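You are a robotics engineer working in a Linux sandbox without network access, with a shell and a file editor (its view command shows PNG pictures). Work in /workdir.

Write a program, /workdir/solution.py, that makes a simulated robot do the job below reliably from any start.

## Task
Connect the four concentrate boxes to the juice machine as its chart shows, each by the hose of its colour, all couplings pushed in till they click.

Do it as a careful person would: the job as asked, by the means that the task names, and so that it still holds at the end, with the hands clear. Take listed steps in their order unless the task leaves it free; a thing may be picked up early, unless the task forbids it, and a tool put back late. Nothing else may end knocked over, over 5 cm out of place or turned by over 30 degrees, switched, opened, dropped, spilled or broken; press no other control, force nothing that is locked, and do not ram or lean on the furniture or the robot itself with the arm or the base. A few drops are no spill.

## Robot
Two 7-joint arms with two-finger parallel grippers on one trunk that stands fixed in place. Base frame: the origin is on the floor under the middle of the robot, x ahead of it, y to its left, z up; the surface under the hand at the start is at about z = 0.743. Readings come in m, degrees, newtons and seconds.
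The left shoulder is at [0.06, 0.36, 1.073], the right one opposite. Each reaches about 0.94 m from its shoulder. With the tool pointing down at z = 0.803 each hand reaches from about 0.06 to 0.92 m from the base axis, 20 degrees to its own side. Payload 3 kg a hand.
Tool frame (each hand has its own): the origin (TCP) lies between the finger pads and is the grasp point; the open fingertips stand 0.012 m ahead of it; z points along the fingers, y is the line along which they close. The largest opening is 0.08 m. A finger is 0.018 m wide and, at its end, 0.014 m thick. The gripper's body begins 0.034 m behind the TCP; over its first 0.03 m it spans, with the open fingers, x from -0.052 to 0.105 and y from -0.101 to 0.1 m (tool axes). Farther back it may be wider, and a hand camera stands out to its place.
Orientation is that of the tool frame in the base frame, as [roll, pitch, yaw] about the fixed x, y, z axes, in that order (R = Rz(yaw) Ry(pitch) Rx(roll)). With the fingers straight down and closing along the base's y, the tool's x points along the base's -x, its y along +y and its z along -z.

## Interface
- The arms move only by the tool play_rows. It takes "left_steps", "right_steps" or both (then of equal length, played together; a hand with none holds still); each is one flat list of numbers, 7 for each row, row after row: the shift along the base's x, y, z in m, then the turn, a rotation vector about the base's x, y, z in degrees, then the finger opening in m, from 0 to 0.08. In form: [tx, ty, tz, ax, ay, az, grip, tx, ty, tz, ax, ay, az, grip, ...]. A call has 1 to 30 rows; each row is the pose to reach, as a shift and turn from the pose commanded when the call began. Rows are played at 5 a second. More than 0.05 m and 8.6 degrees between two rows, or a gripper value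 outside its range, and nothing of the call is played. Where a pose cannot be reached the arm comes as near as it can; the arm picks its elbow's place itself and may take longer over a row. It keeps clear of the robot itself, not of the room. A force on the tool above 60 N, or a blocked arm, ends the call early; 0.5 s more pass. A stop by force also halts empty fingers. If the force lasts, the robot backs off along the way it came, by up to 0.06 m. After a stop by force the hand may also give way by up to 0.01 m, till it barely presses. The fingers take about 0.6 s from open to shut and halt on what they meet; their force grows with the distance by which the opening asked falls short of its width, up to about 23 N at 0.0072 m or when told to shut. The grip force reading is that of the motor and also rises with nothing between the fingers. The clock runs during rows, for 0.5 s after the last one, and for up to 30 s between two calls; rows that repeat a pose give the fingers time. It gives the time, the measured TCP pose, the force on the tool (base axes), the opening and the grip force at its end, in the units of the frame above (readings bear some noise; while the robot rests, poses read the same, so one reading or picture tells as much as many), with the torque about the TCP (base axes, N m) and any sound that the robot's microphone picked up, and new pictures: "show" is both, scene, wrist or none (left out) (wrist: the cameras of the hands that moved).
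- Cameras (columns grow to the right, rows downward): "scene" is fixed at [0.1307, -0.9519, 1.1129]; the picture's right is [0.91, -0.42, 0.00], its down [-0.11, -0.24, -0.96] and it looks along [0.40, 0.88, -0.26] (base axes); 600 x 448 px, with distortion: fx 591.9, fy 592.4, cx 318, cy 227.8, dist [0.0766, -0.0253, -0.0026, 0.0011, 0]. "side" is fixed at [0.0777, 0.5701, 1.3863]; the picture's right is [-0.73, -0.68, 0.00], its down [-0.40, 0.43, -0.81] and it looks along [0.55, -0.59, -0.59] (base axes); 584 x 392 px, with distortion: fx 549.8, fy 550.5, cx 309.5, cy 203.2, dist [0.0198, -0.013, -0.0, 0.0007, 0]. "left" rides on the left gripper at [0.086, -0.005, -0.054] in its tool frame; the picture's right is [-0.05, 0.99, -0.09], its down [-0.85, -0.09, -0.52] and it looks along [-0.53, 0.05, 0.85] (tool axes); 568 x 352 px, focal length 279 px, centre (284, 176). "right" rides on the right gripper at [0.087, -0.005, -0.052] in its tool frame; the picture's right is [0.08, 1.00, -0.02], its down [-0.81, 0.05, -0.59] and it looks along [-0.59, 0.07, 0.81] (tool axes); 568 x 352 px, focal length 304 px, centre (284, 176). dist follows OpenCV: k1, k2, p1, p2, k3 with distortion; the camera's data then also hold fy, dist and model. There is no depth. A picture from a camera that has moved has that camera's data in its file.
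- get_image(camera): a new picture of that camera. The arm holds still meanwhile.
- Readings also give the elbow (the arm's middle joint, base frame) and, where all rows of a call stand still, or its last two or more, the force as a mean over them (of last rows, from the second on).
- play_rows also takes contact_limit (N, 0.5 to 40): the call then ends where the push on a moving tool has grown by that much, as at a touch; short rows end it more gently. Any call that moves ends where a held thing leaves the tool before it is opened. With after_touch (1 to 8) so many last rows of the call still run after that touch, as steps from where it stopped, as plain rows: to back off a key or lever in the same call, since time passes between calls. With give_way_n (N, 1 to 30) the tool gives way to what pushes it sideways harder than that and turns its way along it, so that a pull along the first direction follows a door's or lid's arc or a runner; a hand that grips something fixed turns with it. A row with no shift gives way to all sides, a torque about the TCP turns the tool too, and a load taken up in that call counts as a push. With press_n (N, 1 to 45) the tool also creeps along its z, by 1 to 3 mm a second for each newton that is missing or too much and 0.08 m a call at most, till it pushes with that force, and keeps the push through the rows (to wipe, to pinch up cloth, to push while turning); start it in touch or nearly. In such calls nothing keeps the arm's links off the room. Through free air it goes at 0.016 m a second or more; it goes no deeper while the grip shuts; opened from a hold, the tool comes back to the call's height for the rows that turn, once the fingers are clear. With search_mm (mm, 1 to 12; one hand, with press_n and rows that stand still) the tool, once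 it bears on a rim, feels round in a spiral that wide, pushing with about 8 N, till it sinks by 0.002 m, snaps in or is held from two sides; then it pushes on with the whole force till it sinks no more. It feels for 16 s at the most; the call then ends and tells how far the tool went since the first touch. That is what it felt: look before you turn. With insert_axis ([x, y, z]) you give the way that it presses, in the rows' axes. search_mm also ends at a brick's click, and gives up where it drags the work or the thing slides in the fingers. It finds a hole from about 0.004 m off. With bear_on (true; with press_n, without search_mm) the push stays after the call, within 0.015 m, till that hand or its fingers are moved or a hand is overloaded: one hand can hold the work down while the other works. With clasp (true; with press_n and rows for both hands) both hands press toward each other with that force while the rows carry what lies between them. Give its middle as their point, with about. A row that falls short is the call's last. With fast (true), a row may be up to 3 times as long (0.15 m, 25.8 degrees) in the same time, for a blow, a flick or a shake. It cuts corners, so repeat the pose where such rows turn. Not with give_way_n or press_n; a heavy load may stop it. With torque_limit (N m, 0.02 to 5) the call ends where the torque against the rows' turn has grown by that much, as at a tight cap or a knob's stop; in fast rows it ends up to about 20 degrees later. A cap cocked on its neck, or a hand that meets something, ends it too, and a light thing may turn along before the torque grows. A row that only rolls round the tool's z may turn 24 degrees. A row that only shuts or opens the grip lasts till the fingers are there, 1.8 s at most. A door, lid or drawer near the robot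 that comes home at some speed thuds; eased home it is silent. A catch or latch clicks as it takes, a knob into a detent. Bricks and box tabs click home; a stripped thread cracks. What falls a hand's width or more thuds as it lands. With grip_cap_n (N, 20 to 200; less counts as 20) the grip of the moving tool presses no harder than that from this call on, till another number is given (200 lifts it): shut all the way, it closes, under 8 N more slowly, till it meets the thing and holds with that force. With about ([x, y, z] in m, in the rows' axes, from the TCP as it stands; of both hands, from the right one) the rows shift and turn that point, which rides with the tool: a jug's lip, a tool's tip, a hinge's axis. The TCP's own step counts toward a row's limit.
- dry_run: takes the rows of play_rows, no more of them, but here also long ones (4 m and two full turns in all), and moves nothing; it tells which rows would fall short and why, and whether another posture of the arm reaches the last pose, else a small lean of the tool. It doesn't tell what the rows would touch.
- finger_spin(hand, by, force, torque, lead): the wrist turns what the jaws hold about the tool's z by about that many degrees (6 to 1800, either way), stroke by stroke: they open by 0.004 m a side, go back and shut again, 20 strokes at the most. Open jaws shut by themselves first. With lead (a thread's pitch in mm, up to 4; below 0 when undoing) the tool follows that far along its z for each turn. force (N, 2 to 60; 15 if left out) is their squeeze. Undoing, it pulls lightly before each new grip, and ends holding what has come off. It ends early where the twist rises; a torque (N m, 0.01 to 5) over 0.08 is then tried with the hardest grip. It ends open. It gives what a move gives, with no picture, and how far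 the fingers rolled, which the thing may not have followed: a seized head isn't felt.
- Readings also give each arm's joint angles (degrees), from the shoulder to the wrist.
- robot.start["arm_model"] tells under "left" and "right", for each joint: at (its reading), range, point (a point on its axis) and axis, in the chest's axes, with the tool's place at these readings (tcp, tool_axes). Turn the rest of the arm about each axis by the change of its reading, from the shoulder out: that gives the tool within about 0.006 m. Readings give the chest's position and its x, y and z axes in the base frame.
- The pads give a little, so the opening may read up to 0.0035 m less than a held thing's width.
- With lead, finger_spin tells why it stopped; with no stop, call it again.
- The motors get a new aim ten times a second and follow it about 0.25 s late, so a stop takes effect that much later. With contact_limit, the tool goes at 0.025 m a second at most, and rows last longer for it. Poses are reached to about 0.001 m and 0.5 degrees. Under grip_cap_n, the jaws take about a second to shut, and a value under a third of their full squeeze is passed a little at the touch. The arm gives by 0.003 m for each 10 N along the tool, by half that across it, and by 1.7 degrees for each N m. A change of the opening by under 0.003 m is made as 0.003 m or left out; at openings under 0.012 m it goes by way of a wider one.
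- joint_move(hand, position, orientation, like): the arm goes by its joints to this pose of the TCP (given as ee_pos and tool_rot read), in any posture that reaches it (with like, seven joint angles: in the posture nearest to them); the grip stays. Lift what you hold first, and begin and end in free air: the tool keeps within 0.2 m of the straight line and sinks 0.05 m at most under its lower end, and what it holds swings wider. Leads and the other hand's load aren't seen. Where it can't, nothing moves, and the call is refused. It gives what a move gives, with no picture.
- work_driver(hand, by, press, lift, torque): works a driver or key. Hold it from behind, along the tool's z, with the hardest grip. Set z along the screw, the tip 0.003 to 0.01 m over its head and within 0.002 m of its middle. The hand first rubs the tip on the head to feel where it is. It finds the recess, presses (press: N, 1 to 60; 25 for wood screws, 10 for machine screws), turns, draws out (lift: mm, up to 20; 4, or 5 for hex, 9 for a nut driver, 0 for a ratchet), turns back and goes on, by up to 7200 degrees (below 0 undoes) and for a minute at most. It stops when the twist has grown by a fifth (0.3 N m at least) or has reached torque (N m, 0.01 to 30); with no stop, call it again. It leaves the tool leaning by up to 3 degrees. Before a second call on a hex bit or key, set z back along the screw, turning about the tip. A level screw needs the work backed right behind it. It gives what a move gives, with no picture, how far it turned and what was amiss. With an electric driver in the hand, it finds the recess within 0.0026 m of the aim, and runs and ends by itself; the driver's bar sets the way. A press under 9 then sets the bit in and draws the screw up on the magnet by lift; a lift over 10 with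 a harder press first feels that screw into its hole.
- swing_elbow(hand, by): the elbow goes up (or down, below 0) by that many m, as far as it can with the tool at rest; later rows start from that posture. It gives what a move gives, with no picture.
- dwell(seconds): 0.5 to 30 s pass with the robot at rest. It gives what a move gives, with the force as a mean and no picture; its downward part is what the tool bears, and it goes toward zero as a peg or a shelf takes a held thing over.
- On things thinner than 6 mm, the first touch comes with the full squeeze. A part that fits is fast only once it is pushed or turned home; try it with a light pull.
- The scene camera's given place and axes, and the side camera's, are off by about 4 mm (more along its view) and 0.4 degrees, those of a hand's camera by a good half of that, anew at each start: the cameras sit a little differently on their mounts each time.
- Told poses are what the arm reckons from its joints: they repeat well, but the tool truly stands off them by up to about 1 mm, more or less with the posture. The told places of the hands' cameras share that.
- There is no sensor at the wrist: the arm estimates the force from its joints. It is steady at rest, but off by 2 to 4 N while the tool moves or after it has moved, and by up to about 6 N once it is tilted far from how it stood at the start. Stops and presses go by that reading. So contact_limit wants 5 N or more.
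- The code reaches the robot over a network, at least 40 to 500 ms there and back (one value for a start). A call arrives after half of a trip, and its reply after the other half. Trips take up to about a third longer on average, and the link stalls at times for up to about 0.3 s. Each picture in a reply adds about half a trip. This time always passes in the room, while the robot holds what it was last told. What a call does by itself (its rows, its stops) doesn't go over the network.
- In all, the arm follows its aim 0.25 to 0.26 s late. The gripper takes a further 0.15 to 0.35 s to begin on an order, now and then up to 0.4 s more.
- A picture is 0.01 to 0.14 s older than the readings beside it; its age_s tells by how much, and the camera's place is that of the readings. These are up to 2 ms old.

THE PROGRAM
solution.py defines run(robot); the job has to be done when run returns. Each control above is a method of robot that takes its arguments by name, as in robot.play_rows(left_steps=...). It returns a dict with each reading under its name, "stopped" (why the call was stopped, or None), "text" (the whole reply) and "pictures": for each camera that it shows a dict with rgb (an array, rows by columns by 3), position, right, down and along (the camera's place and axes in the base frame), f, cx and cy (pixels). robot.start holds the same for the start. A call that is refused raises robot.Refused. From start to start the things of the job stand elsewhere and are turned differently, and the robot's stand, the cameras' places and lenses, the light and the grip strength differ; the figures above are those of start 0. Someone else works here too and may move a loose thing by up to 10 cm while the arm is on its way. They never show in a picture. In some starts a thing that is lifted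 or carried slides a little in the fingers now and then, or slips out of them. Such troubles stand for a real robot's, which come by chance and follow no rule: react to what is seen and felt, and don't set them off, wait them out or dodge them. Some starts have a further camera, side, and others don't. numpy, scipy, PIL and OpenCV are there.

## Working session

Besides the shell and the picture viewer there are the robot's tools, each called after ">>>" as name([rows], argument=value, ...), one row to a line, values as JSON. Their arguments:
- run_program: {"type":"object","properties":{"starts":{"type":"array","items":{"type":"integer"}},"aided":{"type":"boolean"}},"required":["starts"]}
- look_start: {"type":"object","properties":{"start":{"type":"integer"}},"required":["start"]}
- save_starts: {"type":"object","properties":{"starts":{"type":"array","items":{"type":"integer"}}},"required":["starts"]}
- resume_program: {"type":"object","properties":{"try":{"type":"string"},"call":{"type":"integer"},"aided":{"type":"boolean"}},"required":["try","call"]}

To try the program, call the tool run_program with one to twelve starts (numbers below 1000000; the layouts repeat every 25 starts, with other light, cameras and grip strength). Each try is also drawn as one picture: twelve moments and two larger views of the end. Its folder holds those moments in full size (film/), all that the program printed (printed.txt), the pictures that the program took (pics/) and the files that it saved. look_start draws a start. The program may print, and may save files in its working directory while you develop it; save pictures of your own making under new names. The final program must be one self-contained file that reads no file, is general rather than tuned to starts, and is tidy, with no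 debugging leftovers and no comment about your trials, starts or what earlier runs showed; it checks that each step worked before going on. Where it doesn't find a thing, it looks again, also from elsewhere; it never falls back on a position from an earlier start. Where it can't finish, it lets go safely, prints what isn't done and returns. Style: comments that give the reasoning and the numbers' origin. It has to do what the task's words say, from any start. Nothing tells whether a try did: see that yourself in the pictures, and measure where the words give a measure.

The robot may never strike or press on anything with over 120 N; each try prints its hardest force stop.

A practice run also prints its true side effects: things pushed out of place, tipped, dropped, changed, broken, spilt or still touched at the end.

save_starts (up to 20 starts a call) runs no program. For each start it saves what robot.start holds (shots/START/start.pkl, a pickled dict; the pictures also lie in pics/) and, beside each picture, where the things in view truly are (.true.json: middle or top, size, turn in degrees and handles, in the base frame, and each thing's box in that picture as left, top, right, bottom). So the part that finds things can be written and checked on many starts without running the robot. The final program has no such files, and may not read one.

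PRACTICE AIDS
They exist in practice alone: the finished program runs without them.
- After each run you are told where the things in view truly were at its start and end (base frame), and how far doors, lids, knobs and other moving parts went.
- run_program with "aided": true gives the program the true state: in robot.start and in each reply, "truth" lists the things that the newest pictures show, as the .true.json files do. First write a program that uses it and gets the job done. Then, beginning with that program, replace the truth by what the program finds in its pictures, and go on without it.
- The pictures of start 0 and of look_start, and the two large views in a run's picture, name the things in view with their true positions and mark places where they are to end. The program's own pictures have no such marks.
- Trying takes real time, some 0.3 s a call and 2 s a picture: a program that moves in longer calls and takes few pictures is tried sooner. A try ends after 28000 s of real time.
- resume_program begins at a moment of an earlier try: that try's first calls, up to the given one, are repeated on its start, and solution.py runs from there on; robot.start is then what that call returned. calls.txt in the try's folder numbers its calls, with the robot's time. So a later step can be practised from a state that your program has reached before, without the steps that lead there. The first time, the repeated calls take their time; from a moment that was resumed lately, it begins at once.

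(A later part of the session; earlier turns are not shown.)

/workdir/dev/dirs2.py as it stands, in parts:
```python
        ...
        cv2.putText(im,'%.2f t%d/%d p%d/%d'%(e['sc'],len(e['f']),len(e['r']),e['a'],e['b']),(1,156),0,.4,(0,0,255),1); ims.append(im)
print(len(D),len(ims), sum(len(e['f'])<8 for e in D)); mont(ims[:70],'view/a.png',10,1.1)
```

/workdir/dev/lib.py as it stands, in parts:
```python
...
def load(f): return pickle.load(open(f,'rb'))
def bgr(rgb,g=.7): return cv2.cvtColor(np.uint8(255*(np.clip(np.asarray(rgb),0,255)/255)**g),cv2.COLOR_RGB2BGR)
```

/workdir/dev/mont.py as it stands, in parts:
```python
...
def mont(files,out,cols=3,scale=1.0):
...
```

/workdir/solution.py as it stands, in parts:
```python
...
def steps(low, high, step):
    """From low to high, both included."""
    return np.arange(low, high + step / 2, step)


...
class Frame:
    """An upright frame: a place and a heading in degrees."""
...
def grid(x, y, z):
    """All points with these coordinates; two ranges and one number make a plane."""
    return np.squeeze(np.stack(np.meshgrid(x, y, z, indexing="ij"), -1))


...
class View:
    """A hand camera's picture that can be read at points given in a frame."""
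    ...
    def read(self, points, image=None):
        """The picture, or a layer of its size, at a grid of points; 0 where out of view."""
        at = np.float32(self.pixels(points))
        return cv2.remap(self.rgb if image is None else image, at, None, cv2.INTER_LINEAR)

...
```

>>> run_program(starts=[2143,2144,2145,2146,2147,2148,2149,2150,2151,2152,2153,2154])

```text
start 2143: the program ran to its end; ended at 1311 s after 397 calls; force stops 0; side effects: none; picture: runs/084_start2143/film.png
truly, at the start (base frame, m): orange hose middle [0.729, -0.054, 0.742]; orange coupling middle [0.759, 0.229, 0.746], turned 163.0 degrees; orange coupling middle [0.737, -0.335, 0.746], turned 176.0 degrees; green hose middle [0.519, -0.266, 0.742]; green coupling middle [0.559, 0.018, 0.746], turned 137.0 degrees; green coupling middle [0.466, -0.547, 0.746], turned 141.0 degrees; purple hose middle [0.651, -0.263, 0.744]; purple coupling middle [0.665, 0.022, 0.747], turned -92.0 degrees; purple coupling middle [0.636, -0.548, 0.746], turned -29.0 degrees; yellow hose middle [0.647, -0.109, 0.742]; yellow coupling middle [0.697, 0.162, 0.746], turned -177.0 degrees; yellow coupling middle [0.54, -0.371, 0.746], turned 151.0 degrees; pineapple concentrate box middle [0.765, -0.586, 0.832], turned -82.0 degrees; grape concentrate box middle [0.816, -0.443, 0.832], turned -91.0 degrees
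truly, at the end (base frame, m): orange hose middle [0.713, 0.03, 0.76]; orange coupling middle [0.848, 0.207, 0.787], turned 86.0 degrees; orange coupling middle [0.806, -0.166, 0.787], turned 179.0 degrees; green hose middle [0.67, -0.121, 0.761]; green coupling middle [0.806, 0.028, 0.788], turned 142.0 degrees; green coupling middle [0.793, -0.281, 0.787], turned 119.0 degrees; purple hose middle [0.666, -0.262, 0.761]; purple coupling middle [0.811, -0.108, 0.787], turned -65.0 degrees; purple coupling middle [0.777, -0.431, 0.788], turned 41.0 degrees; yellow hose middle [0.657, -0.386, 0.76]; yellow coupling middle [0.799, -0.224, 0.787], turned 28.0 degrees; yellow coupling middle [0.762, -0.565, 0.787], turned -89.0 degrees

start 2144: the program ran to its end; ended at 1194 s after 360 calls; force stops 0; side effects: none; picture: runs/084_start2144/film.png
truly, at the start (base frame, m): orange hose middle [0.677, 0.077, 0.752]; orange coupling middle [0.604, 0.348, 0.756], turned -167.0 degrees; orange coupling middle [0.669, -0.205, 0.756], turned 25.0 degrees; green hose middle [0.466, -0.013, 0.752]; green coupling middle [0.452, 0.272, 0.756], turned 92.0 degrees; green coupling middle [0.467, -0.3, 0.756], turned 131.0 degrees; purple hose middle [0.604, -0.09, 0.752]; purple coupling middle [0.64, 0.193, 0.756], turned 128.0 degrees; purple coupling middle [0.576, -0.373, 0.756], turned 162.0 degrees; yellow hose middle [0.576, -0.032, 0.752]; yellow coupling middle [0.591, 0.244, 0.756], turned 170.0 degrees; yellow coupling middle [0.499, -0.305, 0.756], turned 154.0 degrees; apple concentrate box middle [0.789, 0.185, 0.842], turned -111.0 degrees; grape concentrate box middle [0.793, -0.34, 0.842], turned -94.0 degrees; orange concentrate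 box middle [0.824, 0.376, 0.842], turned -48.0 degrees; pineapple concentrate box middle [0.745, -0.507, 0.842], turned -124.0 degrees
truly, at the end (base frame, m): orange hose middle [0.619, 0.147, 0.77]; orange coupling middle [0.751, 0.312, 0.797], turned -95.0 degrees; orange coupling middle [0.732, -0.028, 0.797], turned -152.0 degrees; green hose middle [0.599, 0.017, 0.771]; green coupling middle [0.73, 0.178, 0.797], turned 4.0 degrees; green coupling middle [0.725, -0.144, 0.797], turned -135.0 degrees; purple hose middle [0.607, -0.149, 0.769]; purple coupling middle [0.735, 0.03, 0.797], turned 81.0 degrees; purple coupling middle [0.713, -0.336, 0.797], turned -24.0 degrees; yellow hose middle [0.632, -0.307, 0.774]; yellow coupling middle [0.728, -0.086, 0.797], turned -51.0 degrees; yellow coupling middle [0.702, -0.537, 0.797], turned -130.0 degrees

start 2145: the program ran to its end; ended at 1331 s after 377 calls; force stops 0; side effects: none; picture: runs/084_start2145/film.png
truly, at the start (base frame, m): orange hose middle [0.678, 0.198, 0.743]; orange coupling middle [0.666, 0.483, 0.746], turned 178.0 degrees; orange coupling middle [0.722, -0.079, 0.746], turned -71.0 degrees; green hose middle [0.533, 0.129, 0.744]; green coupling middle [0.45, 0.396, 0.746], turned -84.0 degrees; green coupling middle [0.558, -0.148, 0.746], turned -13.0 degrees; purple hose middle [0.673, -0.016, 0.743]; purple coupling middle [0.613, 0.259, 0.746], turned -69.0 degrees; purple coupling middle [0.72, -0.295, 0.746], turned 67.0 degrees; yellow hose middle [0.588, 0.048, 0.743]; yellow coupling middle [0.479, 0.312, 0.746], turned 110.0 degrees; yellow coupling middle [0.669, -0.225, 0.746], turned 158.0 degrees; apple concentrate box middle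 [0.781, 0.36, 0.832], turned -57.0 degrees; grape concentrate box middle [0.867, -0.082, 0.832], turned -99.0 degrees; orange concentrate box middle [0.781, 0.582, 0.832], turned -69.0 degrees; pineapple concentrate box middle [0.912, -0.302, 0.832], turned -73.0 degrees
truly, at the end (base frame, m): orange hose middle [0.656, 0.357, 0.762]; orange coupling middle [0.727, 0.582, 0.786], turned 28.0 degrees; orange coupling middle [0.777, 0.16, 0.786], turned 173.0 degrees; green hose middle [0.651, 0.2, 0.76]; green coupling middle [0.749, 0.396, 0.787], turned -18.0 degrees; green coupling middle [0.791, 0.045, 0.787], turned 164.0 degrees; purple hose middle [0.691, 0.035, 0.764]; purple coupling middle [0.769, 0.218, 0.787], turned -35.0 degrees; purple coupling middle [0.806, -0.095, 0.787], turned -83.0 degrees; yellow hose middle [0.702, -0.109, 0.757]; yellow coupling middle [0.784, 0.102, 0.787], turned -36.0 degrees; yellow coupling middle [0.829, -0.3, 0.786], turned -149.0 degrees

start 2146: the program ran to its end; ended at 1312 s after 386 calls; force stops 0; side effects: none; picture: runs/084_start2146/film.png
truly, at the start (base frame, m): orange hose middle [0.642, -0.115, 0.744]; orange coupling middle [0.593, 0.156, 0.749], turned -67.0 degrees; orange coupling middle [0.657, -0.395, 0.748], turned 156.0 degrees; green hose middle [0.472, -0.175, 0.744]; green coupling middle [0.546, 0.092, 0.748], turned -26.0 degrees; green coupling middle [0.532, -0.435, 0.748], turned -155.0 degrees; purple hose middle [0.633, -0.234, 0.746]; purple coupling middle [0.719, 0.034, 0.748], turned -3.0 degrees; purple coupling middle [0.645, -0.505, 0.748], turned -162.0 degrees; yellow hose middle [0.584, 0.061, 0.744]; yellow coupling middle [0.548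, 0.334, 0.748], turned -175.0 degrees; yellow coupling middle [0.518, -0.212, 0.748], turned 137.0 degrees; apple concentrate box middle [0.786, 0.171, 0.834], turned -92.0 degrees; grape concentrate box middle [0.817, -0.306, 0.834], turned -104.0 degrees; orange concentrate box middle [0.81, 0.346, 0.834], turned -46.0 degrees; pineapple concentrate box middle [0.83, -0.506, 0.834], turned -54.0 degrees
truly, at the end (base frame, m): orange hose middle [0.655, 0.162, 0.763]; orange coupling middle [0.739, 0.384, 0.789], turned -20.0 degrees; orange coupling middle [0.754, -0.049, 0.789], turned -156.0 degrees; green hose middle [0.625, -0.014, 0.763]; green coupling middle [0.746, 0.162, 0.789], turned -90.0 degrees; green coupling middle [0.757, -0.166, 0.789], turned -140.0 degrees; purple hose middle [0.632, -0.166, 0.762]; purple coupling middle [0.751, 0.008, 0.789], turned 92.0 degrees; purple coupling middle [0.763, -0.323, 0.789], turned 81.0 degrees; yellow hose middle [0.643, -0.298, 0.761]; yellow coupling middle [0.755, -0.108, 0.789], turned 13.0 degrees; yellow coupling middle [0.767, -0.468, 0.789], turned 176.0 degrees

start 2147: the program ran to its end; ended at 1191 s after 347 calls; force stops 0; side effects: none; picture: runs/084_start2147/film.png
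truly, at the start (base frame, m): orange hose middle [0.611, -0.136, 0.747]; orange coupling middle [0.631, 0.148, 0.752], turned 177.0 degrees; orange coupling middle [0.576, -0.418, 0.752], turned 152.0 degrees; green hose middle [0.428, -0.144, 0.747]; green coupling middle [0.46, 0.138, 0.752], turned -178.0 degrees; green coupling middle [0.428, -0.423, 0.752], turned -173.0 degrees; purple hose middle [0.526, -0.17, 0.749]; purple coupling middle [0.501, 0.115, 0.752], turned -83.0 degrees; purple coupling middle [0.541, -0.456, 0.752], turned 114.0 degrees; yellow hose middle [0.514, 0.016, 0.747]; yellow coupling middle [0.559, 0.299, 0.752], turned 153.0 degrees; yellow coupling middle [0.48, -0.268, 0.752], turned 159.0 degrees; apple concentrate box middle [0.767, 0.178, 0.838], turned -85.0 degrees; orange concentrate box middle [0.698, 0.341, 0.838], turned -117.0 degrees; grape concentrate box middle [0.718, -0.288, 0.838], turned -97.0 degrees; pineapple concentrate box middle [0.738, -0.509, 0.838], turned -92.0 degrees
truly, at the end (base frame, m): orange hose middle [0.598, 0.076, 0.778]; orange coupling middle [0.673, 0.3, 0.793], turned 14.0 degrees; orange coupling middle [0.683, -0.022, 0.792], turned 179.0 degrees; green hose middle [0.553, 0.007, 0.766]; green coupling middle [0.678, 0.176, 0.793], turned -146.0 degrees; green coupling middle [0.687, -0.137, 0.793], turned 123.0 degrees; purple hose middle [0.587, -0.152, 0.772]; purple coupling middle [0.682, 0.037, 0.793], turned -51.0 degrees; purple coupling middle [0.692, -0.305, 0.793], turned 20.0 degrees; yellow hose middle [0.609, -0.281, 0.77]; yellow coupling middle [0.685, -0.079, 0.793], turned -37.0 degrees; yellow coupling middle [0.697, -0.512, 0.793], turned -108.0 degrees

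start 2148: the simulator could not run this start; take another

start 2149: the program ran to its end; ended at 1424 s after 431 calls; force stops 0; side effects: none; picture: runs/084_start2149/film.png
truly, at the start (base frame, m): orange hose middle [0.605, -0.027, 0.737]; orange coupling middle [0.602, 0.259, 0.741], turned 169.0 degrees; orange coupling middle [0.577, -0.312, 0.742], turned -102.0 degrees; green hose middle [0.431, -0.188, 0.737]; green coupling middle [0.376, 0.093, 0.741], turned 91.0 degrees; green coupling middle [0.462, -0.473, 0.741], turned 120.0 degrees; purple hose middle [0.551, -0.106, 0.737]; purple coupling middle [0.555, 0.173, 0.741], turned -20.0 degrees; purple coupling middle [0.639, -0.372, 0.741], turned 163.0 degrees; yellow hose middle [0.505, 0.032, 0.737]; yellow coupling middle [0.511, 0.318, 0.741], turned -14.0 degrees; yellow coupling middle [0.515, -0.254, 0.741], turned 174.0 degrees; grape concentrate box middle [0.749, -0.337, 0.827], turned -98.0 degrees; apple concentrate box middle [0.727, 0.14, 0.827], turned -61.0 degrees; orange concentrate box middle [0.733, 0.342, 0.827], turned -133.0 degrees; pineapple concentrate box middle [0.761, -0.516, 0.827], turned -130.0 degrees
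truly, at the end (base frame, m): orange hose middle [0.564, 0.133, 0.758]; orange coupling middle [0.674, 0.326, 0.782], turned -84.0 degrees; orange coupling middle [0.693, -0.037, 0.782], turned -88.0 degrees; green hose middle [0.564, 0.002, 0.757]; green coupling middle [0.681, 0.179, 0.782], turned 20.0 degrees; green coupling middle [0.698, -0.153, 0.782], turned 174.0 degrees; purple hose middle [0.58, -0.167, 0.756]; purple coupling middle [0.69, 0.021, 0.782], turned -27.0 degrees; purple coupling middle [0.707, -0.341, 0.783], turned -23.0 degrees; yellow hose middle [0.607, -0.311, 0.755]; yellow coupling middle [0.696, -0.095, 0.782], turned 23.0 degrees; yellow coupling middle [0.714, -0.515, 0.783], turned -35.0 degrees

start 2150: the program ran to its end; ended at 2148 s after 660 calls; force stops 0; side effects: none; picture: runs/084_start2150/film.png
truly, at the start (base frame, m): orange hose middle [0.599, -0.037, 0.75]; orange coupling middle [0.556, 0.245, 0.752], turned -11.0 degrees; orange coupling middle [0.663, -0.317, 0.752], turned 150.0 degrees; green hose middle [0.581, -0.024, 0.75]; green coupling middle [0.525, 0.256, 0.752], turned 176.0 degrees; green coupling middle [0.678, -0.29, 0.753], turned -64.0 degrees; purple hose middle [0.574, -0.129, 0.747]; purple coupling middle [0.569, 0.156, 0.752], turned 159.0 degrees; purple coupling middle [0.591, -0.412, 0.752], turned -180.0 degrees; yellow hose middle [0.499, -0.23, 0.747]; yellow coupling middle [0.53, 0.052, 0.752], turned 149.0 degrees; yellow coupling middle [0.534, -0.504, 0.752], turned -166.0 degrees; apple concentrate box middle [0.732, 0.131, 0.838], turned -83.0 degrees; orange concentrate box middle [0.746, 0.329, 0.838], turned -46.0 degrees; grape concentrate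 box middle [0.778, -0.325, 0.838], turned -93.0 degrees
truly, at the end (base frame, m): orange hose middle [0.611, 0.147, 0.772]; orange coupling middle [0.675, 0.388, 0.793], turned -25.0 degrees; orange coupling middle [0.71, -0.056, 0.793], turned -48.0 degrees; green hose middle [0.603, -0.019, 0.777]; green coupling middle [0.672, 0.129, 0.793], turned -85.0 degrees; green coupling middle [0.72, -0.173, 0.792], turned -84.0 degrees; purple hose middle [0.615, -0.076, 0.773]; purple coupling middle [0.706, 0.001, 0.792], turned 14.0 degrees; purple coupling middle [0.658, -0.183, 0.757], turned 148.0 degrees; yellow hose middle [0.613, -0.278, 0.762]; yellow coupling middle [0.715, -0.114, 0.792], turned 11.0 degrees; yellow coupling middle [0.731, -0.483, 0.793], turned -147.0 degrees
Stopped: no further coupling can be found and reached.
Not done: the purple hose isn't connected to the box.

start 2151: the program ran to its end; ended at 1199 s after 355 calls; force stops 0; side effects: none; picture: runs/084_start2151/film.png
truly, at the start (base frame, m): orange hose middle [0.635, -0.13, 0.739]; orange coupling middle [0.616, 0.156, 0.744], turned 165.0 degrees; orange coupling middle [0.626, -0.416, 0.744], turned 112.0 degrees; green hose middle [0.486, -0.18, 0.742]; green coupling middle [0.451, 0.101, 0.744], turned 177.0 degrees; green coupling middle [0.452, -0.461, 0.744], turned -19.0 degrees; purple hose middle [0.643, -0.127, 0.742]; purple coupling middle [0.548, 0.129, 0.744], turned 5.0 degrees; purple coupling middle [0.587, -0.383, 0.744], turned -130.0 degrees; yellow hose middle [0.526, -0.067, 0.739]; yellow coupling middle [0.521, 0.214, 0.744], turned -43.0 degrees; yellow coupling middle [0.456, -0.341, 0.744], turned 139.0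 degrees; grape concentrate box middle [0.751, -0.346, 0.83], turned -96.0 degrees; apple concentrate box middle [0.773, 0.094, 0.83], turned -80.0 degrees; pineapple concentrate box middle [0.72, -0.512, 0.83], turned -57.0 degrees; orange concentrate box middle [0.785, 0.311, 0.83], turned -55.0 degrees
truly, at the end (base frame, m): orange hose middle [0.647, 0.145, 0.768]; orange coupling middle [0.756, 0.362, 0.784], turned 26.0 degrees; orange coupling middle [0.713, -0.084, 0.784], turned -117.0 degrees; green hose middle [0.584, -0.04, 0.76]; green coupling middle [0.728, 0.106, 0.784], turned 87.0 degrees; green coupling middle [0.702, -0.2, 0.784], turned 85.0 degrees; purple hose middle [0.566, -0.17, 0.756]; purple coupling middle [0.718, -0.027, 0.785], turned 84.0 degrees; purple coupling middle [0.667, -0.339, 0.785], turned -75.0 degrees; yellow hose middle [0.563, -0.294, 0.759]; yellow coupling middle [0.707, -0.142, 0.785], turned -41.0 degrees; yellow coupling middle [0.676, -0.458, 0.784], turned -146.0 degrees

start 2152: the program ran to its end; ended at 988 s after 317 calls; force stops 0; side effects: none; picture: runs/084_start2152/film.png
truly, at the start (base frame, m): orange hose middle [0.594, -0.114, 0.74]; orange coupling middle [0.653, 0.165, 0.744], turned 116.0 degrees; orange coupling middle [0.59, -0.399, 0.744], turned 129.0 degrees; green hose middle [0.44, -0.269, 0.74]; green coupling middle [0.46, 0.016, 0.744], turned 97.0 degrees; green coupling middle [0.422, -0.553, 0.744], turned 149.0 degrees; purple hose middle [0.542, -0.284, 0.742]; purple coupling middle [0.59, -0.006, 0.745], turned -94.0 degrees; purple coupling middle [0.507, -0.563, 0.744], turned -173.0 degrees; yellow hose middle [0.492, -0.168,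 0.74]; yellow coupling middle [0.509, 0.117, 0.744], turned 142.0 degrees; yellow coupling middle [0.474, -0.454, 0.744], turned 167.0 degrees; apple concentrate box middle [0.758, 0.029, 0.83], turned -79.0 degrees; grape concentrate box middle [0.721, -0.494, 0.83], turned -102.0 degrees; orange concentrate box middle [0.811, 0.193, 0.83], turned -64.0 degrees
truly, at the end (base frame, m): orange hose middle [0.616, 0.014, 0.759]; orange coupling middle [0.743, 0.206, 0.785], turned -75.0 degrees; orange coupling middle [0.695, -0.197, 0.785], turned -134.0 degrees; green hose middle [0.581, -0.128, 0.76]; green coupling middle [0.723, 0.04, 0.785], turned -96.0 degrees; green coupling middle [0.681, -0.312, 0.785], turned -111.0 degrees; purple hose middle [0.56, -0.304, 0.756]; purple coupling middle [0.702, -0.14, 0.785], turned 22.0 degrees; purple coupling middle [0.66, -0.485, 0.785], turned -48.0 degrees; yellow hose middle [0.551, -0.431, 0.756]; yellow coupling middle [0.689, -0.255, 0.785], turned -57.0 degrees; yellow coupling middle [0.64, -0.63, 0.785], turned -164.0 degrees

start 2153: the program ran to its end; ended at 1224 s after 360 calls; force stops 1, the hardest at 60 N; side effects: none; picture: runs/084_start2153/film.png
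truly, at the start (base frame, m): orange hose middle [0.611, -0.064, 0.745]; orange coupling middle [0.577, 0.217, 0.75], turned -176.0 degrees; orange coupling middle [0.616, -0.349, 0.75], turned 146.0 degrees; green hose middle [0.496, -0.21, 0.745]; green coupling middle [0.387, 0.042, 0.75], turned 129.0 degrees; green coupling middle [0.47, -0.478, 0.75], turned -23.0 degrees; purple hose middle [0.548, -0.211, 0.745]; purple coupling middle [0.495, 0.068, 0.75], turned 159.0 degrees; purple coupling middle [0.573, -0.496, 0.75], turned 160.0 degrees; yellow hose middle [0.641, -0.01, 0.745]; yellow coupling middle [0.583, 0.265, 0.75], turned -165.0 degrees; yellow coupling middle [0.659, -0.294, 0.75], turned 171.0 degrees; apple concentrate box middle [0.747, 0.147, 0.836], turned -86.0 degrees; grape concentrate box middle [0.778, -0.308, 0.836], turned -85.0 degrees; orange concentrate box middle [0.777, 0.296, 0.836], turned -91.0 degrees; pineapple concentrate box middle [0.77, -0.527, 0.836], turned -86.0 degrees
truly, at the end (base frame, m): orange hose middle [0.579, 0.106, 0.764]; orange coupling middle [0.688, 0.295, 0.791], turned 26.0 degrees; orange coupling middle [0.705, -0.065, 0.791], turned -92.0 degrees; green hose middle [0.577, -0.03, 0.767]; green coupling middle [0.697, 0.144, 0.791], turned -167.0 degrees; green coupling middle [0.711, -0.181, 0.791], turned -168.0 degrees; purple hose middle [0.571, -0.175, 0.763]; purple coupling middle [0.703, -0.008, 0.79], turned 17.0 degrees; purple coupling middle [0.696, -0.319, 0.791], turned 50.0 degrees; yellow hose middle [0.615, -0.333, 0.765]; yellow coupling middle [0.708, -0.124, 0.791], turned 93.0 degrees; yellow coupling middle [0.726, -0.53, 0.791], turned 93.0 degrees

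start 2154: the program ran to its end; ended at 2183 s after 647 calls; force stops 6, the hardest at 60 N; side effects: none; picture: runs/084_start2154/film.png
truly, at the start (base frame, m): orange hose middle [0.543, 0.114, 0.746]; orange coupling middle [0.492, 0.395, 0.75], turned -175.0 degrees; orange coupling middle [0.558, -0.172, 0.75], turned 92.0 degrees; green hose middle [0.386, 0.026, 0.746]; green coupling middle [0.403, 0.309, 0.75], turned 110.0 degrees; green coupling middle [0.445, -0.243, 0.75], turned -165.0 degrees; purple hose middle [0.506, 0.015, 0.746]; purple coupling middle [0.483, 0.299, 0.75], turned 145.0 degrees; purple coupling middle [0.559, -0.262, 0.75], turned -169.0 degrees; yellow hose middle [0.587, 0.056, 0.746]; yellow coupling middle [0.549, 0.338, 0.75], turned -175.0 degrees; yellow coupling middle [0.667, -0.213, 0.75], turned -145.0 degrees; orange concentrate box middle [0.641, 0.521, 0.836], turned -71.0 degrees; grape concentrate box middle [0.727, -0.109, 0.836], turned -104.0 degrees; apple concentrate box middle [0.705, 0.347, 0.836], turned -72.0 degrees; pineapple concentrate box middle [0.749, -0.283, 0.836], turned -118.0 degrees
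truly, at the end (base frame, m): orange hose middle [0.509, 0.308, 0.765]; orange coupling middle [0.59, 0.511, 0.792], turned -150.0 degrees; orange coupling middle [0.651, 0.14, 0.791], turned -99.0 degrees; green hose middle [0.511, 0.158, 0.766]; green coupling middle [0.611, 0.341, 0.791], turned -79.0 degrees; green coupling middle [0.664, 0.024, 0.791], turned 48.0 degrees; purple hose middle [0.54, 0.003, 0.763]; purple coupling middle [0.644, 0.197, 0.791], turned -11.0 degrees; purple coupling middle [0.672, -0.153, 0.791], turned -6.0 degrees; yellow hose middle [0.576, -0.14, 0.768]; yellow coupling middle [0.657, 0.081, 0.791], turned -83.0 degrees; yellow coupling middle [0.692, -0.345, 0.791], turned -80.0 degrees
```

```bash
cd /workdir; cp solution.py final_083.py; ls runs/084_start2150 runs/084_start2150/pics | head -12; ls runs/084_start2150/pics | wc -l; head -c 900 runs/084_start2150/calls.txt; echo; tail -5 runs/084_start2150/calls.txt | cut -c1-300; for d in runs/084_*; do echo $d snaps $(grep -c "snap" $d/calls.txt) pops $(grep -c "pop" $d/calls.txt) thud $(grep -c "thud" $d/calls.txt); done
```

```text
runs/084_start2150:
calls.txt
film
film.png
pics
printed.txt
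solution.py

runs/084_start2150/pics:
000_left.json
000_left.png
000_right.json
270
1 2.6 s play_rows
2 2.7 s get_image
3 2.9 s get_image
4 14.0 s play_rows
5 14.1 s get_image
6 14.4 s get_image
7 15.7 s play_rows
8 15.8 s get_image
9 16.1 s get_image
10 23.2 s play_rows
11 27.1 s play_rows
12 31.4 s play_rows
13 34.0 s play_rows
14 38.5 s play_rows
15 40.1 s play_rows
16 44.5 s play_rows
17 48.9 s play_rows
18 52.0 s play_rows
19 53.4 s play_rows
20 62.2 s play_rows
21 64.7 s play_rows
22 73.3 s play_rows
23 77.8 s play_rows
24 82.2 s play_rows
25 86.4 s play_rows
26 89.1 s play_rows
27 91.2 s play_rows
28 101.9 s play_rows
29 105.1 s play_rows
30 108.1 s joint_move
31 108.2 s get_image
32 108.4 s get_image
33 112.8 s play_rows
34 120.8 s play_rows
35 125.0 s play_rows
36 128.4 s play_rows
37 129.9 s play_rows
38 140.3 s play_rows
39 143.9 s play_rows
40 152.1 s play_rows
41 156.4 s play_rows
42 161.0 s play_rows
43 162.2 s play_rows
44 163.7 s play_rows
45 174.4 s pla
656 2143.6 s play_rows
657 2143.7 s get_image
658 2143.9 s get_image
659 2146.7 s play_rows
660 2147.5 s play_rows
runs/084_start2143 snaps 0 pops 0 thud 0
runs/084_start2144 snaps 0 pops 0 thud 0
runs/084_start2145 snaps 0 pops 0 thud 0
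runs/084_start2146 snaps 0 pops 0 thud 0
runs/084_start2147 snaps 0 pops 0 thud 0
runs/084_start2149 snaps 0 pops 0 thud 0
runs/084_start2150 snaps 0 pops 0 thud 0
runs/084_start2151 snaps 0 pops 0 thud 0
runs/084_start2152 snaps 0 pops 0 thud 0
runs/084_start2153 snaps 0 pops 0 thud 0
runs/084_start2154 snaps 0 pops 0 thud 0
```

View /workdir/runs/084_start2150/film.png

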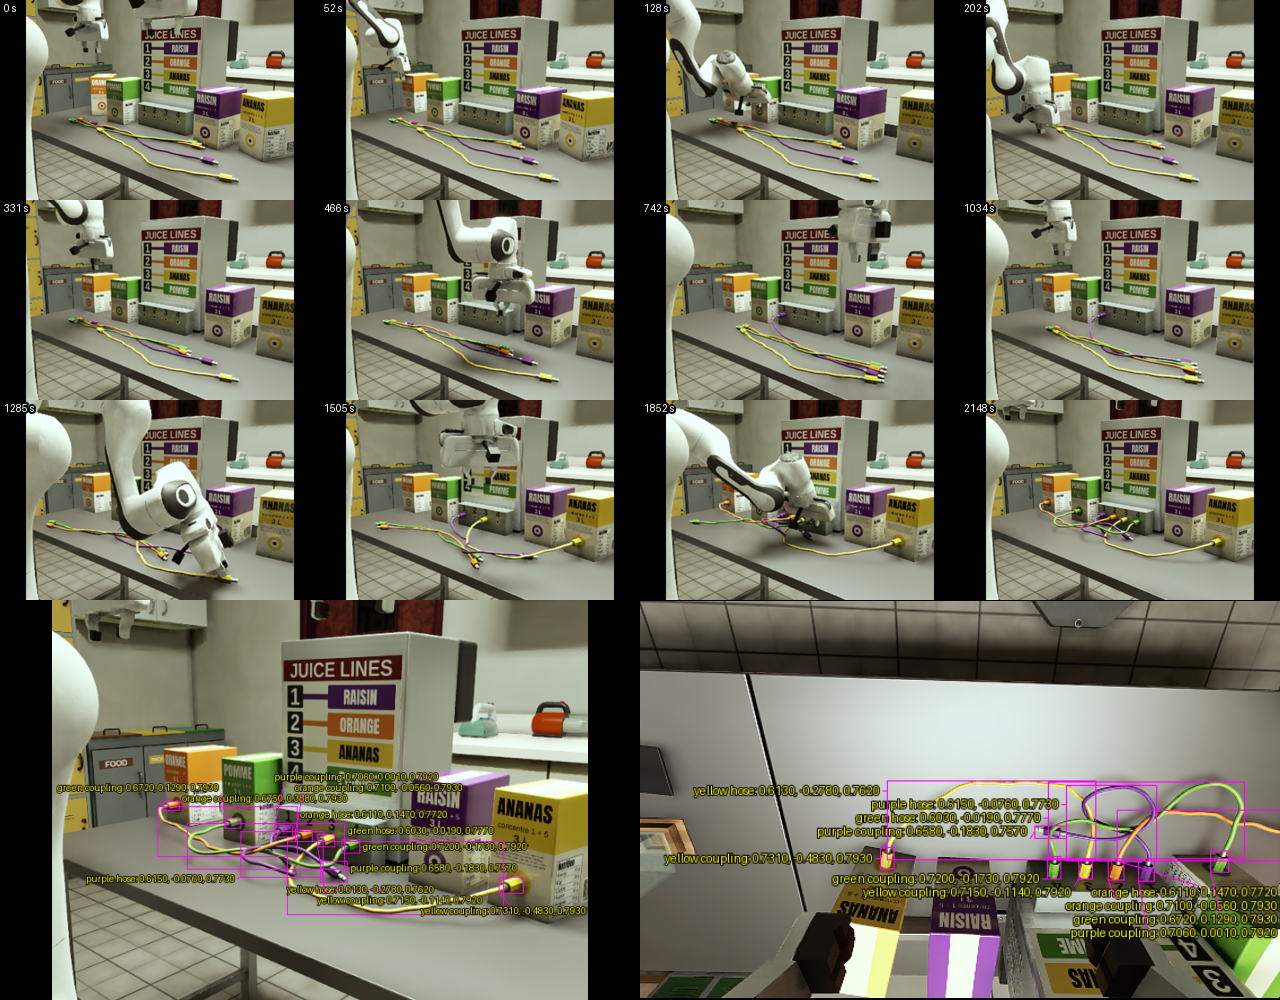

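```bash
cd /workdir && sed -n '100,260p' src/f_grip.py; cat dev/mk.py; grep -n "def resumed" -A16 src/dev_tail.py; ls runs/084_start2150/pics | tail -40 | tr '\n' ' '; cat runs/084_start2150/pics/$(ls runs/084_start2150/pics | grep json | tail -1)
```

```text
def holds(bench, end, hose):
    """Ways to take hold of an end, as (cost, index of the hose's point, skew, grip): by the hexagon,
    the nipple or the hose, also askew and with the fingers less far apart."""
    index = np.array([0, 0, *range(4, min(len(hose) - 2, 35), 2)])
    seen = np.where(index, paint_at(bench.views, [end.colour], hose[None, index])[0] > 0.1, end in bench.loose)
    seen &= overhang(hose[index]) < 0.01
    along = heading_of(hose[np.maximum(index - 1, 0)] - hose[index + 1])
    places, part = hose[index] * [1, 1, 0], index // 4
    places[1], part[1] = places[0] + (HEX_LENGTH / 2 + 0.011) * direction(along[0]), -1
    lift = 0.08 + np.minimum(index, 16) / 400  # a hose that drags low sweeps the others along
    styles = ((0, OPENING), (0, 0.025), (-20, 0.042), (20, 0.042), (-40, 0.052), (40, 0.052))
    for hand, tilt, flip, (skew, opening) in itertools.product(HANDS, (5, PLUG_TILT), (0, 180), styles):
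        heading, at = along + flip + skew, places + (fingertip_drop(tilt) + 0.0005) * UP
        beside = clutter(bench, end.colour, at, heading, 0.015, opening / 2 + 0.014)
        cost = tightness(bench, hand, at, heading, tilt) + (skew / 36) ** 2 + tilt / 100 + index / 8
        cost += np.minimum(beside, 3) * np.where(part, 1.5, 0.4) + 0.4 * (opening < OPENING)
        cost += 5 * meets_coupling(bench, end, at, heading, tilt, opening) + (part < 0) * (1.5 + abs(skew))
        # Another hose between the fingers would come along, unless they shut on the thicker hexagon.
        cost += 4 * ramp(clutter(bench, end.colour, at, heading, 0.009, opening / 2), 0.3, 1.2) * (part != 0)
        # That is also tall enough to be gripped over the top of a hose that lies beside it.
        at[0, 2] += HOSE_WIDTH * (beside[0] > 0.3)
        for i in np.flatnonzero(seen & np.isfinite(cost)):
            yield cost[i], index[i], skew, Grip(hand, Pose(at[i], heading[i], tilt), opening, None, lift[i], part[i])


def foresee(hose, index, lift, shift, twist):
    """For shifts of a held point of a hose: how the hose turns there, how far it is drawn along, and
    where its end comes to lie and head. The hose swings about a point 0.3 m further on. An end that
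    is lifted clear rides along with the hand and keeps 70 % of a further twist; a longer one follows
    as a trailer does, on a tractrix."""
    held, anchor, tail = hose[index], hose[min(index + 30, len(hose) - 1)], hose[0] - hose[index]
    turn = wrap(heading_of(held + shift - anchor) - heading_of(held - anchor))
    drawn = np.linalg.norm(held + shift - anchor, axis=1) - np.linalg.norm(held - anchor)
    aside = np.radians(wrap(heading_of(tail) - heading_of(-shift)))
    fading = np.exp(-100 * np.linalg.norm(shift, axis=1) / max(index, 1))
    trailing = np.degrees(2 * np.arctan(np.tan(aside / 2) * fading) - aside)
    end_turn = turn + 0.7 * twist + ramp(index / 100 - lift, 0, 0.1) * (trailing - turn)
    return turn + twist, drawn, held + shift + turned(tail, end_turn), heading_of(hose[0] - hose[1]) + end_turn


def overdrawn(bench, end, index, at):
    """By how much a point of a hose would be too far from the hole in which its other end is plugged."""
    excess = np.linalg.norm(at - bench.hole(end.other).origin, axis=-1) + index / 100 - HOSE_LENGTH
    return np.maximum(excess, 0) * (end.other in bench.plugged)


def resting_place(bench, end, hose, index, skew, grip):
    """The best pose in which to let go of a hold, and its cost."""
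    twists = [0] if index else steps(-60, 60, 30)
    moves = grid(steps(-0.21, 0.21, 0.015), steps(-0.22, 0.22, 0.02), twists).reshape(-1, 3)
    shift, twist = moves * [1, 1, 0], moves[:, 2]
    turn, drawn, place, facing = foresee(hose, index, grip.lift, shift, twist)
    at, heading = grip.pose.at + shift, grip.pose.heading - skew + turn
    cost = tightness(bench, grip.hand, at, heading, grip.pose.tilt)
    cost += np.linalg.norm(shift, axis=1) / 0.2 + (twist / 40) ** 2
    # Nothing may fall: a long end is hard to foresee, and the other end may have to be drawn up.
    tied = end.other in bench.plugged
    cost += overhang(place, (0.045 if tied else 0.07) + index / 600) / 0.012 + index * np.maximum(-shift[:, 0], 0)
    if not tied and end.other not in bench.loose and overhang(hose[-1]):
        cost += np.maximum(HOSE_LENGTH - len(hose) / 100 - drawn, 0) / 0.02
    if bench.is_waiting(end):
        cost += np.maximum(DRAWN_OUT - np.linalg.norm(place - bench.hole(end.other).origin, axis=1), 0) / 0.02
    # A hose is too stiff to be shoved, now or later on the way back to its hole: it would spring
    # back, make a loop or push its other end over the edge.
    side = bench.side(end)
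    beyond = side * place[:, 1] - max(side * hose[0, 1], side * bench.hole(end).origin[1] + 0.1)
    cost += np.maximum(drawn / 0.1, -drawn / 0.025) + np.maximum(beyond, 0) / 0.08
    # Nor is an end to be doubled back past its plugged fellow, or laid beside the row of boxes.
    cost += tied * np.maximum(side * (bench.hole(end.other).origin[1] - place[:, 1]), 0) / 0.04
    cost += np.maximum(np.maximum(place[:, 0], at[:, 0]) + 0.08, 0) / 0.02
    for old in bench.tried[end]:  # an end that is back where it was is held there by other hoses
        if old.set_down and np.linalg.norm(old.pose.at - grip.pose.at) < 0.08:
            cost += ramp(np.linalg.norm(old.set_down.at - old.pose.at - shift, axis=1), 0.09, 0.03)
    start = bench.arms.unwound(grip.hand, grip.pose.at, grip.pose.heading)
    possible = np.abs(bench.arms.unwound(grip.hand, at, heading) - start) < 150
    possible &= (np.linalg.norm(place - hose[0], axis=1) > 0.025) & (overhang(at, 0.03) == 0)
    possible &= overdrawn(bench, end, index, at + grip.lift * UP) == 0
    possible &= cost < cost[possible].min(initial=np.inf) + 7
    if not possible.any():
        return np.inf, None
    trouble = [plug_trouble(bench, end, hand, place[possible], facing[possible], 0.015) for hand in HANDS]
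    cost = cost[possible] + 2 * np.minimum(np.min(trouble, 0), 8)
    return cost.min(), Pose(at[possible][cost.argmin()], heading[possible][cost.argmin()], grip.pose.tilt)


def rakes(bench, end, hose):
    """Ways to draw an end forward with the shut fingertips, as (cost, grip). Edge on, the hand gets
    behind a hose that lies too near the boxes for it to close across it."""
    distances = steps(0, 0.16, 0.01)
    places = hose[0] - np.outer(distances, direction(0))
    distance = distances[np.argmax(gap(rectangle(places, 0, 0, 0, 0), bench.obstacles()) > 0.13)]
    index = np.arange(min(len(hose) - 1, 16) if distance > 0.02 else 0)
    along, behind = heading_of(hose[index] - hose[index + 1]), np.where(index < 4, 0.024, 0.015)[:, None]
    for hand, heading, tilt in itertools.product(HANDS, (0, -15, 15, -30, 30), (12, 25)) if len(index) else ():
        at = hose[index] * [1, 1, 0] + behind * direction(heading) + (fingertip_drop(tilt) + 0.0012) * UP
        headings = np.full(len(index), heading)
        cost = 2.8 + tightness(bench, hand, at, headings, tilt) + index / 5 + tilt / 50 + abs(heading) / 60
        cost += np.minimum(clutter(bench, end.colour, at, headings, 0.012, 0.018), 3)
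        cost += 5 * meets_coupling(bench, end, at, headings, tilt, 0) + (wrap(along - heading - 90, 180) / 30) ** 2
        for i in np.flatnonzero(np.isfinite(cost) & (np.abs(wrap(along, 180)) > 35)):
            pose = Pose(at[i], heading, tilt)
            yield cost[i], Grip(hand, pose, 0, pose.shifted(-(distance + 0.01) * direction(0)))


def hoists(bench, end, hose):
    """Ways to fetch up the end of a plugged hose, of which up to 22 cm hang over the edge, as (cost, grip).
    Merely dragged up, it would be shoved back as the hand sinks. So it is lifted till it hangs free, as
    high as the hose allows, turned toward its hole and laid down on a slant."""
    anchor, side, arms = bench.hole(end.other), bench.side(end), bench.arms
    hanging = end.other in bench.plugged and overhang(hose[:13]).all()
    for cost, index, skew, grip in holds(bench, end, hose) if hanging else ():
        spare, heading = 0.22 - index / 100, grip.pose.heading
        turn = wrap(90 * side - heading_of(hose[index - 1] - hose[index + 1]))
        route = [grip.pose.upright(0.16).shifted(0.06 * direction(heading_of(anchor.origin - grip.pose.at)))]
        route += [Pose(anchor.world([x, side * (y + spare), z]), heading + share * turn)
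                  for x, y, z, share in ((-0.17, 0.05, 0.23, 0.25), (-0.14, 0.14, 0.23, 1), (-0.19, 0, 0, 1))]
        unwound = [arms.unwound(grip.hand, pose.at, pose.heading) for pose in route]
        reached = all(arms.reserve(grip.hand, pose.at, pose.heading, 0) > 0 for pose in route)
        if spare >= 0 and not skew and reached and np.ptp(unwound) < 150:
            grip.hoist, grip.set_down, grip.lift = route, route[-1].at_height(0.02), 0.03
            yield cost + 4 * sum(bool(old.hoist) for old in bench.tried[end]), grip


def freeing_grip(bench, end):
    """A grip that moves an end to where it can be taken for plugging, or None. Holds like those
    tried before count as worse."""
    def doubted(options):
        def doubt(grip):
            return sum(2 * (np.linalg.norm(old.pose.at - grip.pose.at) < 0.025) + 0.7 * (old.part == grip.part)
                       for old in bench.tried[end])

        return sorted(((cost + doubt(grip), *rest, grip) for cost, *rest, grip in options),
                      key=lambda option: option[0])

    hose, kinds = bench.hose(end), set()
    (least, best), *_ = doubted([*rakes(bench, end, hose), *hoists(bench, end, hose)]) or [(np.inf, None)]
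    if best: log('  rake %.2f' % least, best)  #dev
    for cost, index, skew, grip in doubted(holds(bench, end, hose)):
        forward = direction(grip.pose.heading) @ (hose[index] - hose[index + 1]) > 0
        kind = (grip.part, grip.hand, forward)
        if kind not in kinds and cost + 0.5 < least:  # hardly any move costs less than that
            kinds.add(kind)
            more, grip.set_down = resting_place(bench, end, hose, index, skew, grip)
            if cost + more < least:
                log('  hold %.2f + %.2f at %d skew %d of %d' % (cost, more, index, skew, len(hose)))  #dev
                risen = grip.pose.upright(grip.pose.at[2] + grip.lift).at
                homeward = direction(heading_of(bench.hole(end.other).world([-0.1, 0, 0]) - risen))
                best, least, grip.give = grip, cost + more, min(overdrawn(bench, end, index, risen), 0.1) * homeward
    return best


# python dev/mk.py RUNDIR call steps : x.py that goes on with the main loop for some steps
import re,sys,glob
d,call,n=sys.argv[1],int(sys.argv[2]),int(sys.argv[3])
L=open(f'/workdir/runs/{d}/log.txt').read(); m=re.search(r'machine Frame\(origin=array\(\[(.*?)\]\), heading=np.float64\((.*?)\)',L); z=re.search(r'table True \S+ (\S+)',L)
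o=[float(x) for x in m[1].split(',')]; o[2]=float(z[1]) if z else o[2]
pre=L[:L.index(f'  c{call+1} ')]; pic=re.findall(r'picture (p\d+_\w+)',pre)[-1]
open('/workdir/dev/x.py','w').write(f'''def run(robot):
    b = resumed(robot, {o}, {m[2]}); a = b.arms
    note = pickle.load(open('/workdir/runs/{d}/{pic}.pkl', 'rb'))['note']
    b.casts, b.offsets = note['casts'], note['offsets']
    b.ports = {re.search(r'ports (.*)',L)[1]}; NOTE.update(note)
    global next_move, feel_table, back_boxes
    old, n = next_move, [0]
    def next_move(bench):
        n[0] += 1
        r = old(bench)
        if n[0] > {n}:
            log('NEXT', *r); raise Unfinished('enough')
        return r
    b.clicked = {{End(*e) for e in {re.findall(r'plug (\w+)/(\w+) CLICK',pre)}}}
    feel_table = lambda bench: None
    back_boxes = lambda bench, tried: bench.locate_boxes()
    try:
        connect_all(b)
    except Unfinished as e:
        print(e)
''')
31:def resumed(robot, origin, heading):
32-    if 'arm_model' not in robot.start:
33-        robot.start['arm_model'] = pickle.load(open('/workdir/shots/0/start.pkl','rb'))['arm_model']
34-    b = Bench(Arms(robot)); b.arms.frame = Frame(np.array(origin), heading)
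35-    for h in HANDS: b.arms.opening[h] = round(b.arms.gap(h), 3)
36-    return b
691_left.json 691_left.png 692_right.json 692_right.png 694_left.json 694_left.png 695_right.json 695_right.png 697_left.json 697_left.png 698_right.json 698_right.png 700_left.json 700_left.png 701_right.json 701_right.png 703_left.json 703_left.png 704_right.json 704_right.png 706_left.json 706_left.png 707_right.json 707_right.png 709_left.json 709_left.png 710_right.json 710_right.png 712_left.json 712_left.png 713_right.json 713_right.png 715_left.json 715_left.png 716_right.json 716_right.png 718_left.json 718_left.png 719_right.json 719_right.png {"position": [0.3964, -0.3891, 1.2429], "right": [-0.1171, 0.9931, -0.0007], "down": [0.9041, 0.107, 0.4137], "along": [0.411, 0.0479, -0.9104], "f": 262.5, "cx": 284.0, "cy": 176.0, "age_s": 0.086}
```

```bash
cd /workdir && cmp solution.py final_083.py && cat > dev/off.py <<'E'
# offline bench from a final build's saved pictures
from lib import *
import json,os
def pic(d,n):
    f=glob.glob(f'runs/{d}/pics/{n:03d}_*.json')[0]; p=json.load(open(f)); p['rgb']=cv2.imread(f[:-4]+'png')[:,:,::-1]; return p
E
ls runs/084_start2150/pics | grep png | sed 's/_left.png/L/;s/_right.png/R/' | tr '\n' ' '; sed -n 83,119p src/e_bench.py; python - <<'E'
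import sys; sys.path.insert(0,'dev')
from off import *
fs=sorted(glob.glob('runs/084_start2150/pics/*_right.png'))
fr=Frame(np.array([0.728,-0.084,0.743]),4.6)
S=.002; xs,ys=-steps(-.03,.36,S),-steps(-.45,.55,S); G=grid(xs,ys,.008); ims=[]
for f in fs:
    n=int(os.path.basename(f)[:3]); 
    if n<300 or not os.path.exists(f'runs/084_start2150/pics/{n-1:03d}_left.png'): continue
    p=pic('084_start2150',n)
    if p['along'][0]>.6: continue
    V=[View(pic('084_start2150',n-1),fr),View(p,fr)]
    im=np.ascontiguousarray(bgr(np.where((G[...,1]>0)[...,None],V[0].read(G),V[1].read(G)),.85)); cv2.putText(im,str(n),(3,190),0,.5,(0,255,255),1); ims.append(im)
mont(ims[:18],'view/a.png',3,1)
E
```

```text
000L 000R 000_scene.png 000_side.png 002L 003R 006L 007R 009L 010R 043L 044R 065L 066R 068L 069R 078R 094L 095R 097R 114L 115R 117R 133L 134R 136R 152L 153R 156R 170L 171R 173R 185L 186R 188L 189R 191R 211L 212R 214R 244L 245R 247R 258L 259R 261L 262R 264R 281L 282R 284R 296L 297R 299L 300R 303R 321L 322R 324R 335L 336R 338L 339R 341L 355L 356R 358R 373L 374R 376L 392L 393R 395R 423L 424R 426R 428R 452L 453R 455R 471L 472R 474R 488L 489R 491R 507L 508R 510R 538L 539R 541L 556L 557R 559L 561L 584L 585R 587L 617L 618R 620R 622R 647L 648R 650L 663L 664R 666R 682L 683R 685L 686R 688L 689R 691L 692R 694L 695R 697L 698R 700L 701R 703L 704R 706L 707R 709L 710R 712L 713R 715L 716R 718L 719R     def view(self, hand):
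        return View(self.arms.picture(hand), self.arms.frame, self.casts[hand], self.offsets[hand])

    def overview(self, tilt, shift):
        """A view of each half of the table from above its front edge."""
        self.arms.opening = dict.fromkeys(HANDS, 0.08)
        poses = {hand: camera_pose(shift + [-0.36, 0.27 * side, 0.5], 0, tilt) for hand, side in HANDS.items()}
        for _ in range(2):  # an arm that was stuck has been freed by the first try
            if self.arms.play({hand: [pose] for hand, pose in poses.items()}) or self.arms.last["stopped"]:
                break
        for hand, pose in poses.items():
            self.arms.untwist(hand, pose)
        return [self.view(hand) for hand in HANDS]

    def locate_machine(self):
        """Find the machine, take up its frame and read its chart."""
        for shift in VIEW_SHIFTS:
            self.arms.frame = base = Frame(np.zeros(3))
            self.arms.play({hand: [Pose(shift + [0.45, 0.24 * side, 1.15], -22 * side, 38)]
                            for hand, side in HANDS.items()})
            pictures = {hand: self.arms.picture(hand) for hand in HANDS}
            self.offsets = {hand: camera_offset(View(pictures[hand], base), self.arms.pose(hand)) for hand in HANDS}
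            machine = find_machine([View(pictures[hand], base, offset=self.offsets[hand]) for hand in HANDS])
            log('machine', machine); NOTE['machine'] = machine and (machine.origin, machine.heading)  #dev
            if machine is None:
                continue
            self.arms.frame, self.casts = machine, dict.fromkeys(HANDS, 1.0)
            self.casts = dict(zip(HANDS, map(colour_cast, self.overview(-7, shift))))
            self.ports = read_chart([View(pictures[hand], machine, self.casts[hand], self.offsets[hand])
                                     for hand in HANDS])
            log('ports', self.ports); NOTE['casts'] = self.casts; NOTE['offsets'] = self.offsets  #dev
            if self.ports:
                return
        raise Unfinished("the machine's chart can't be read")

    def locate_boxes(self):
        for shift in VIEW_SHIFTS:
```

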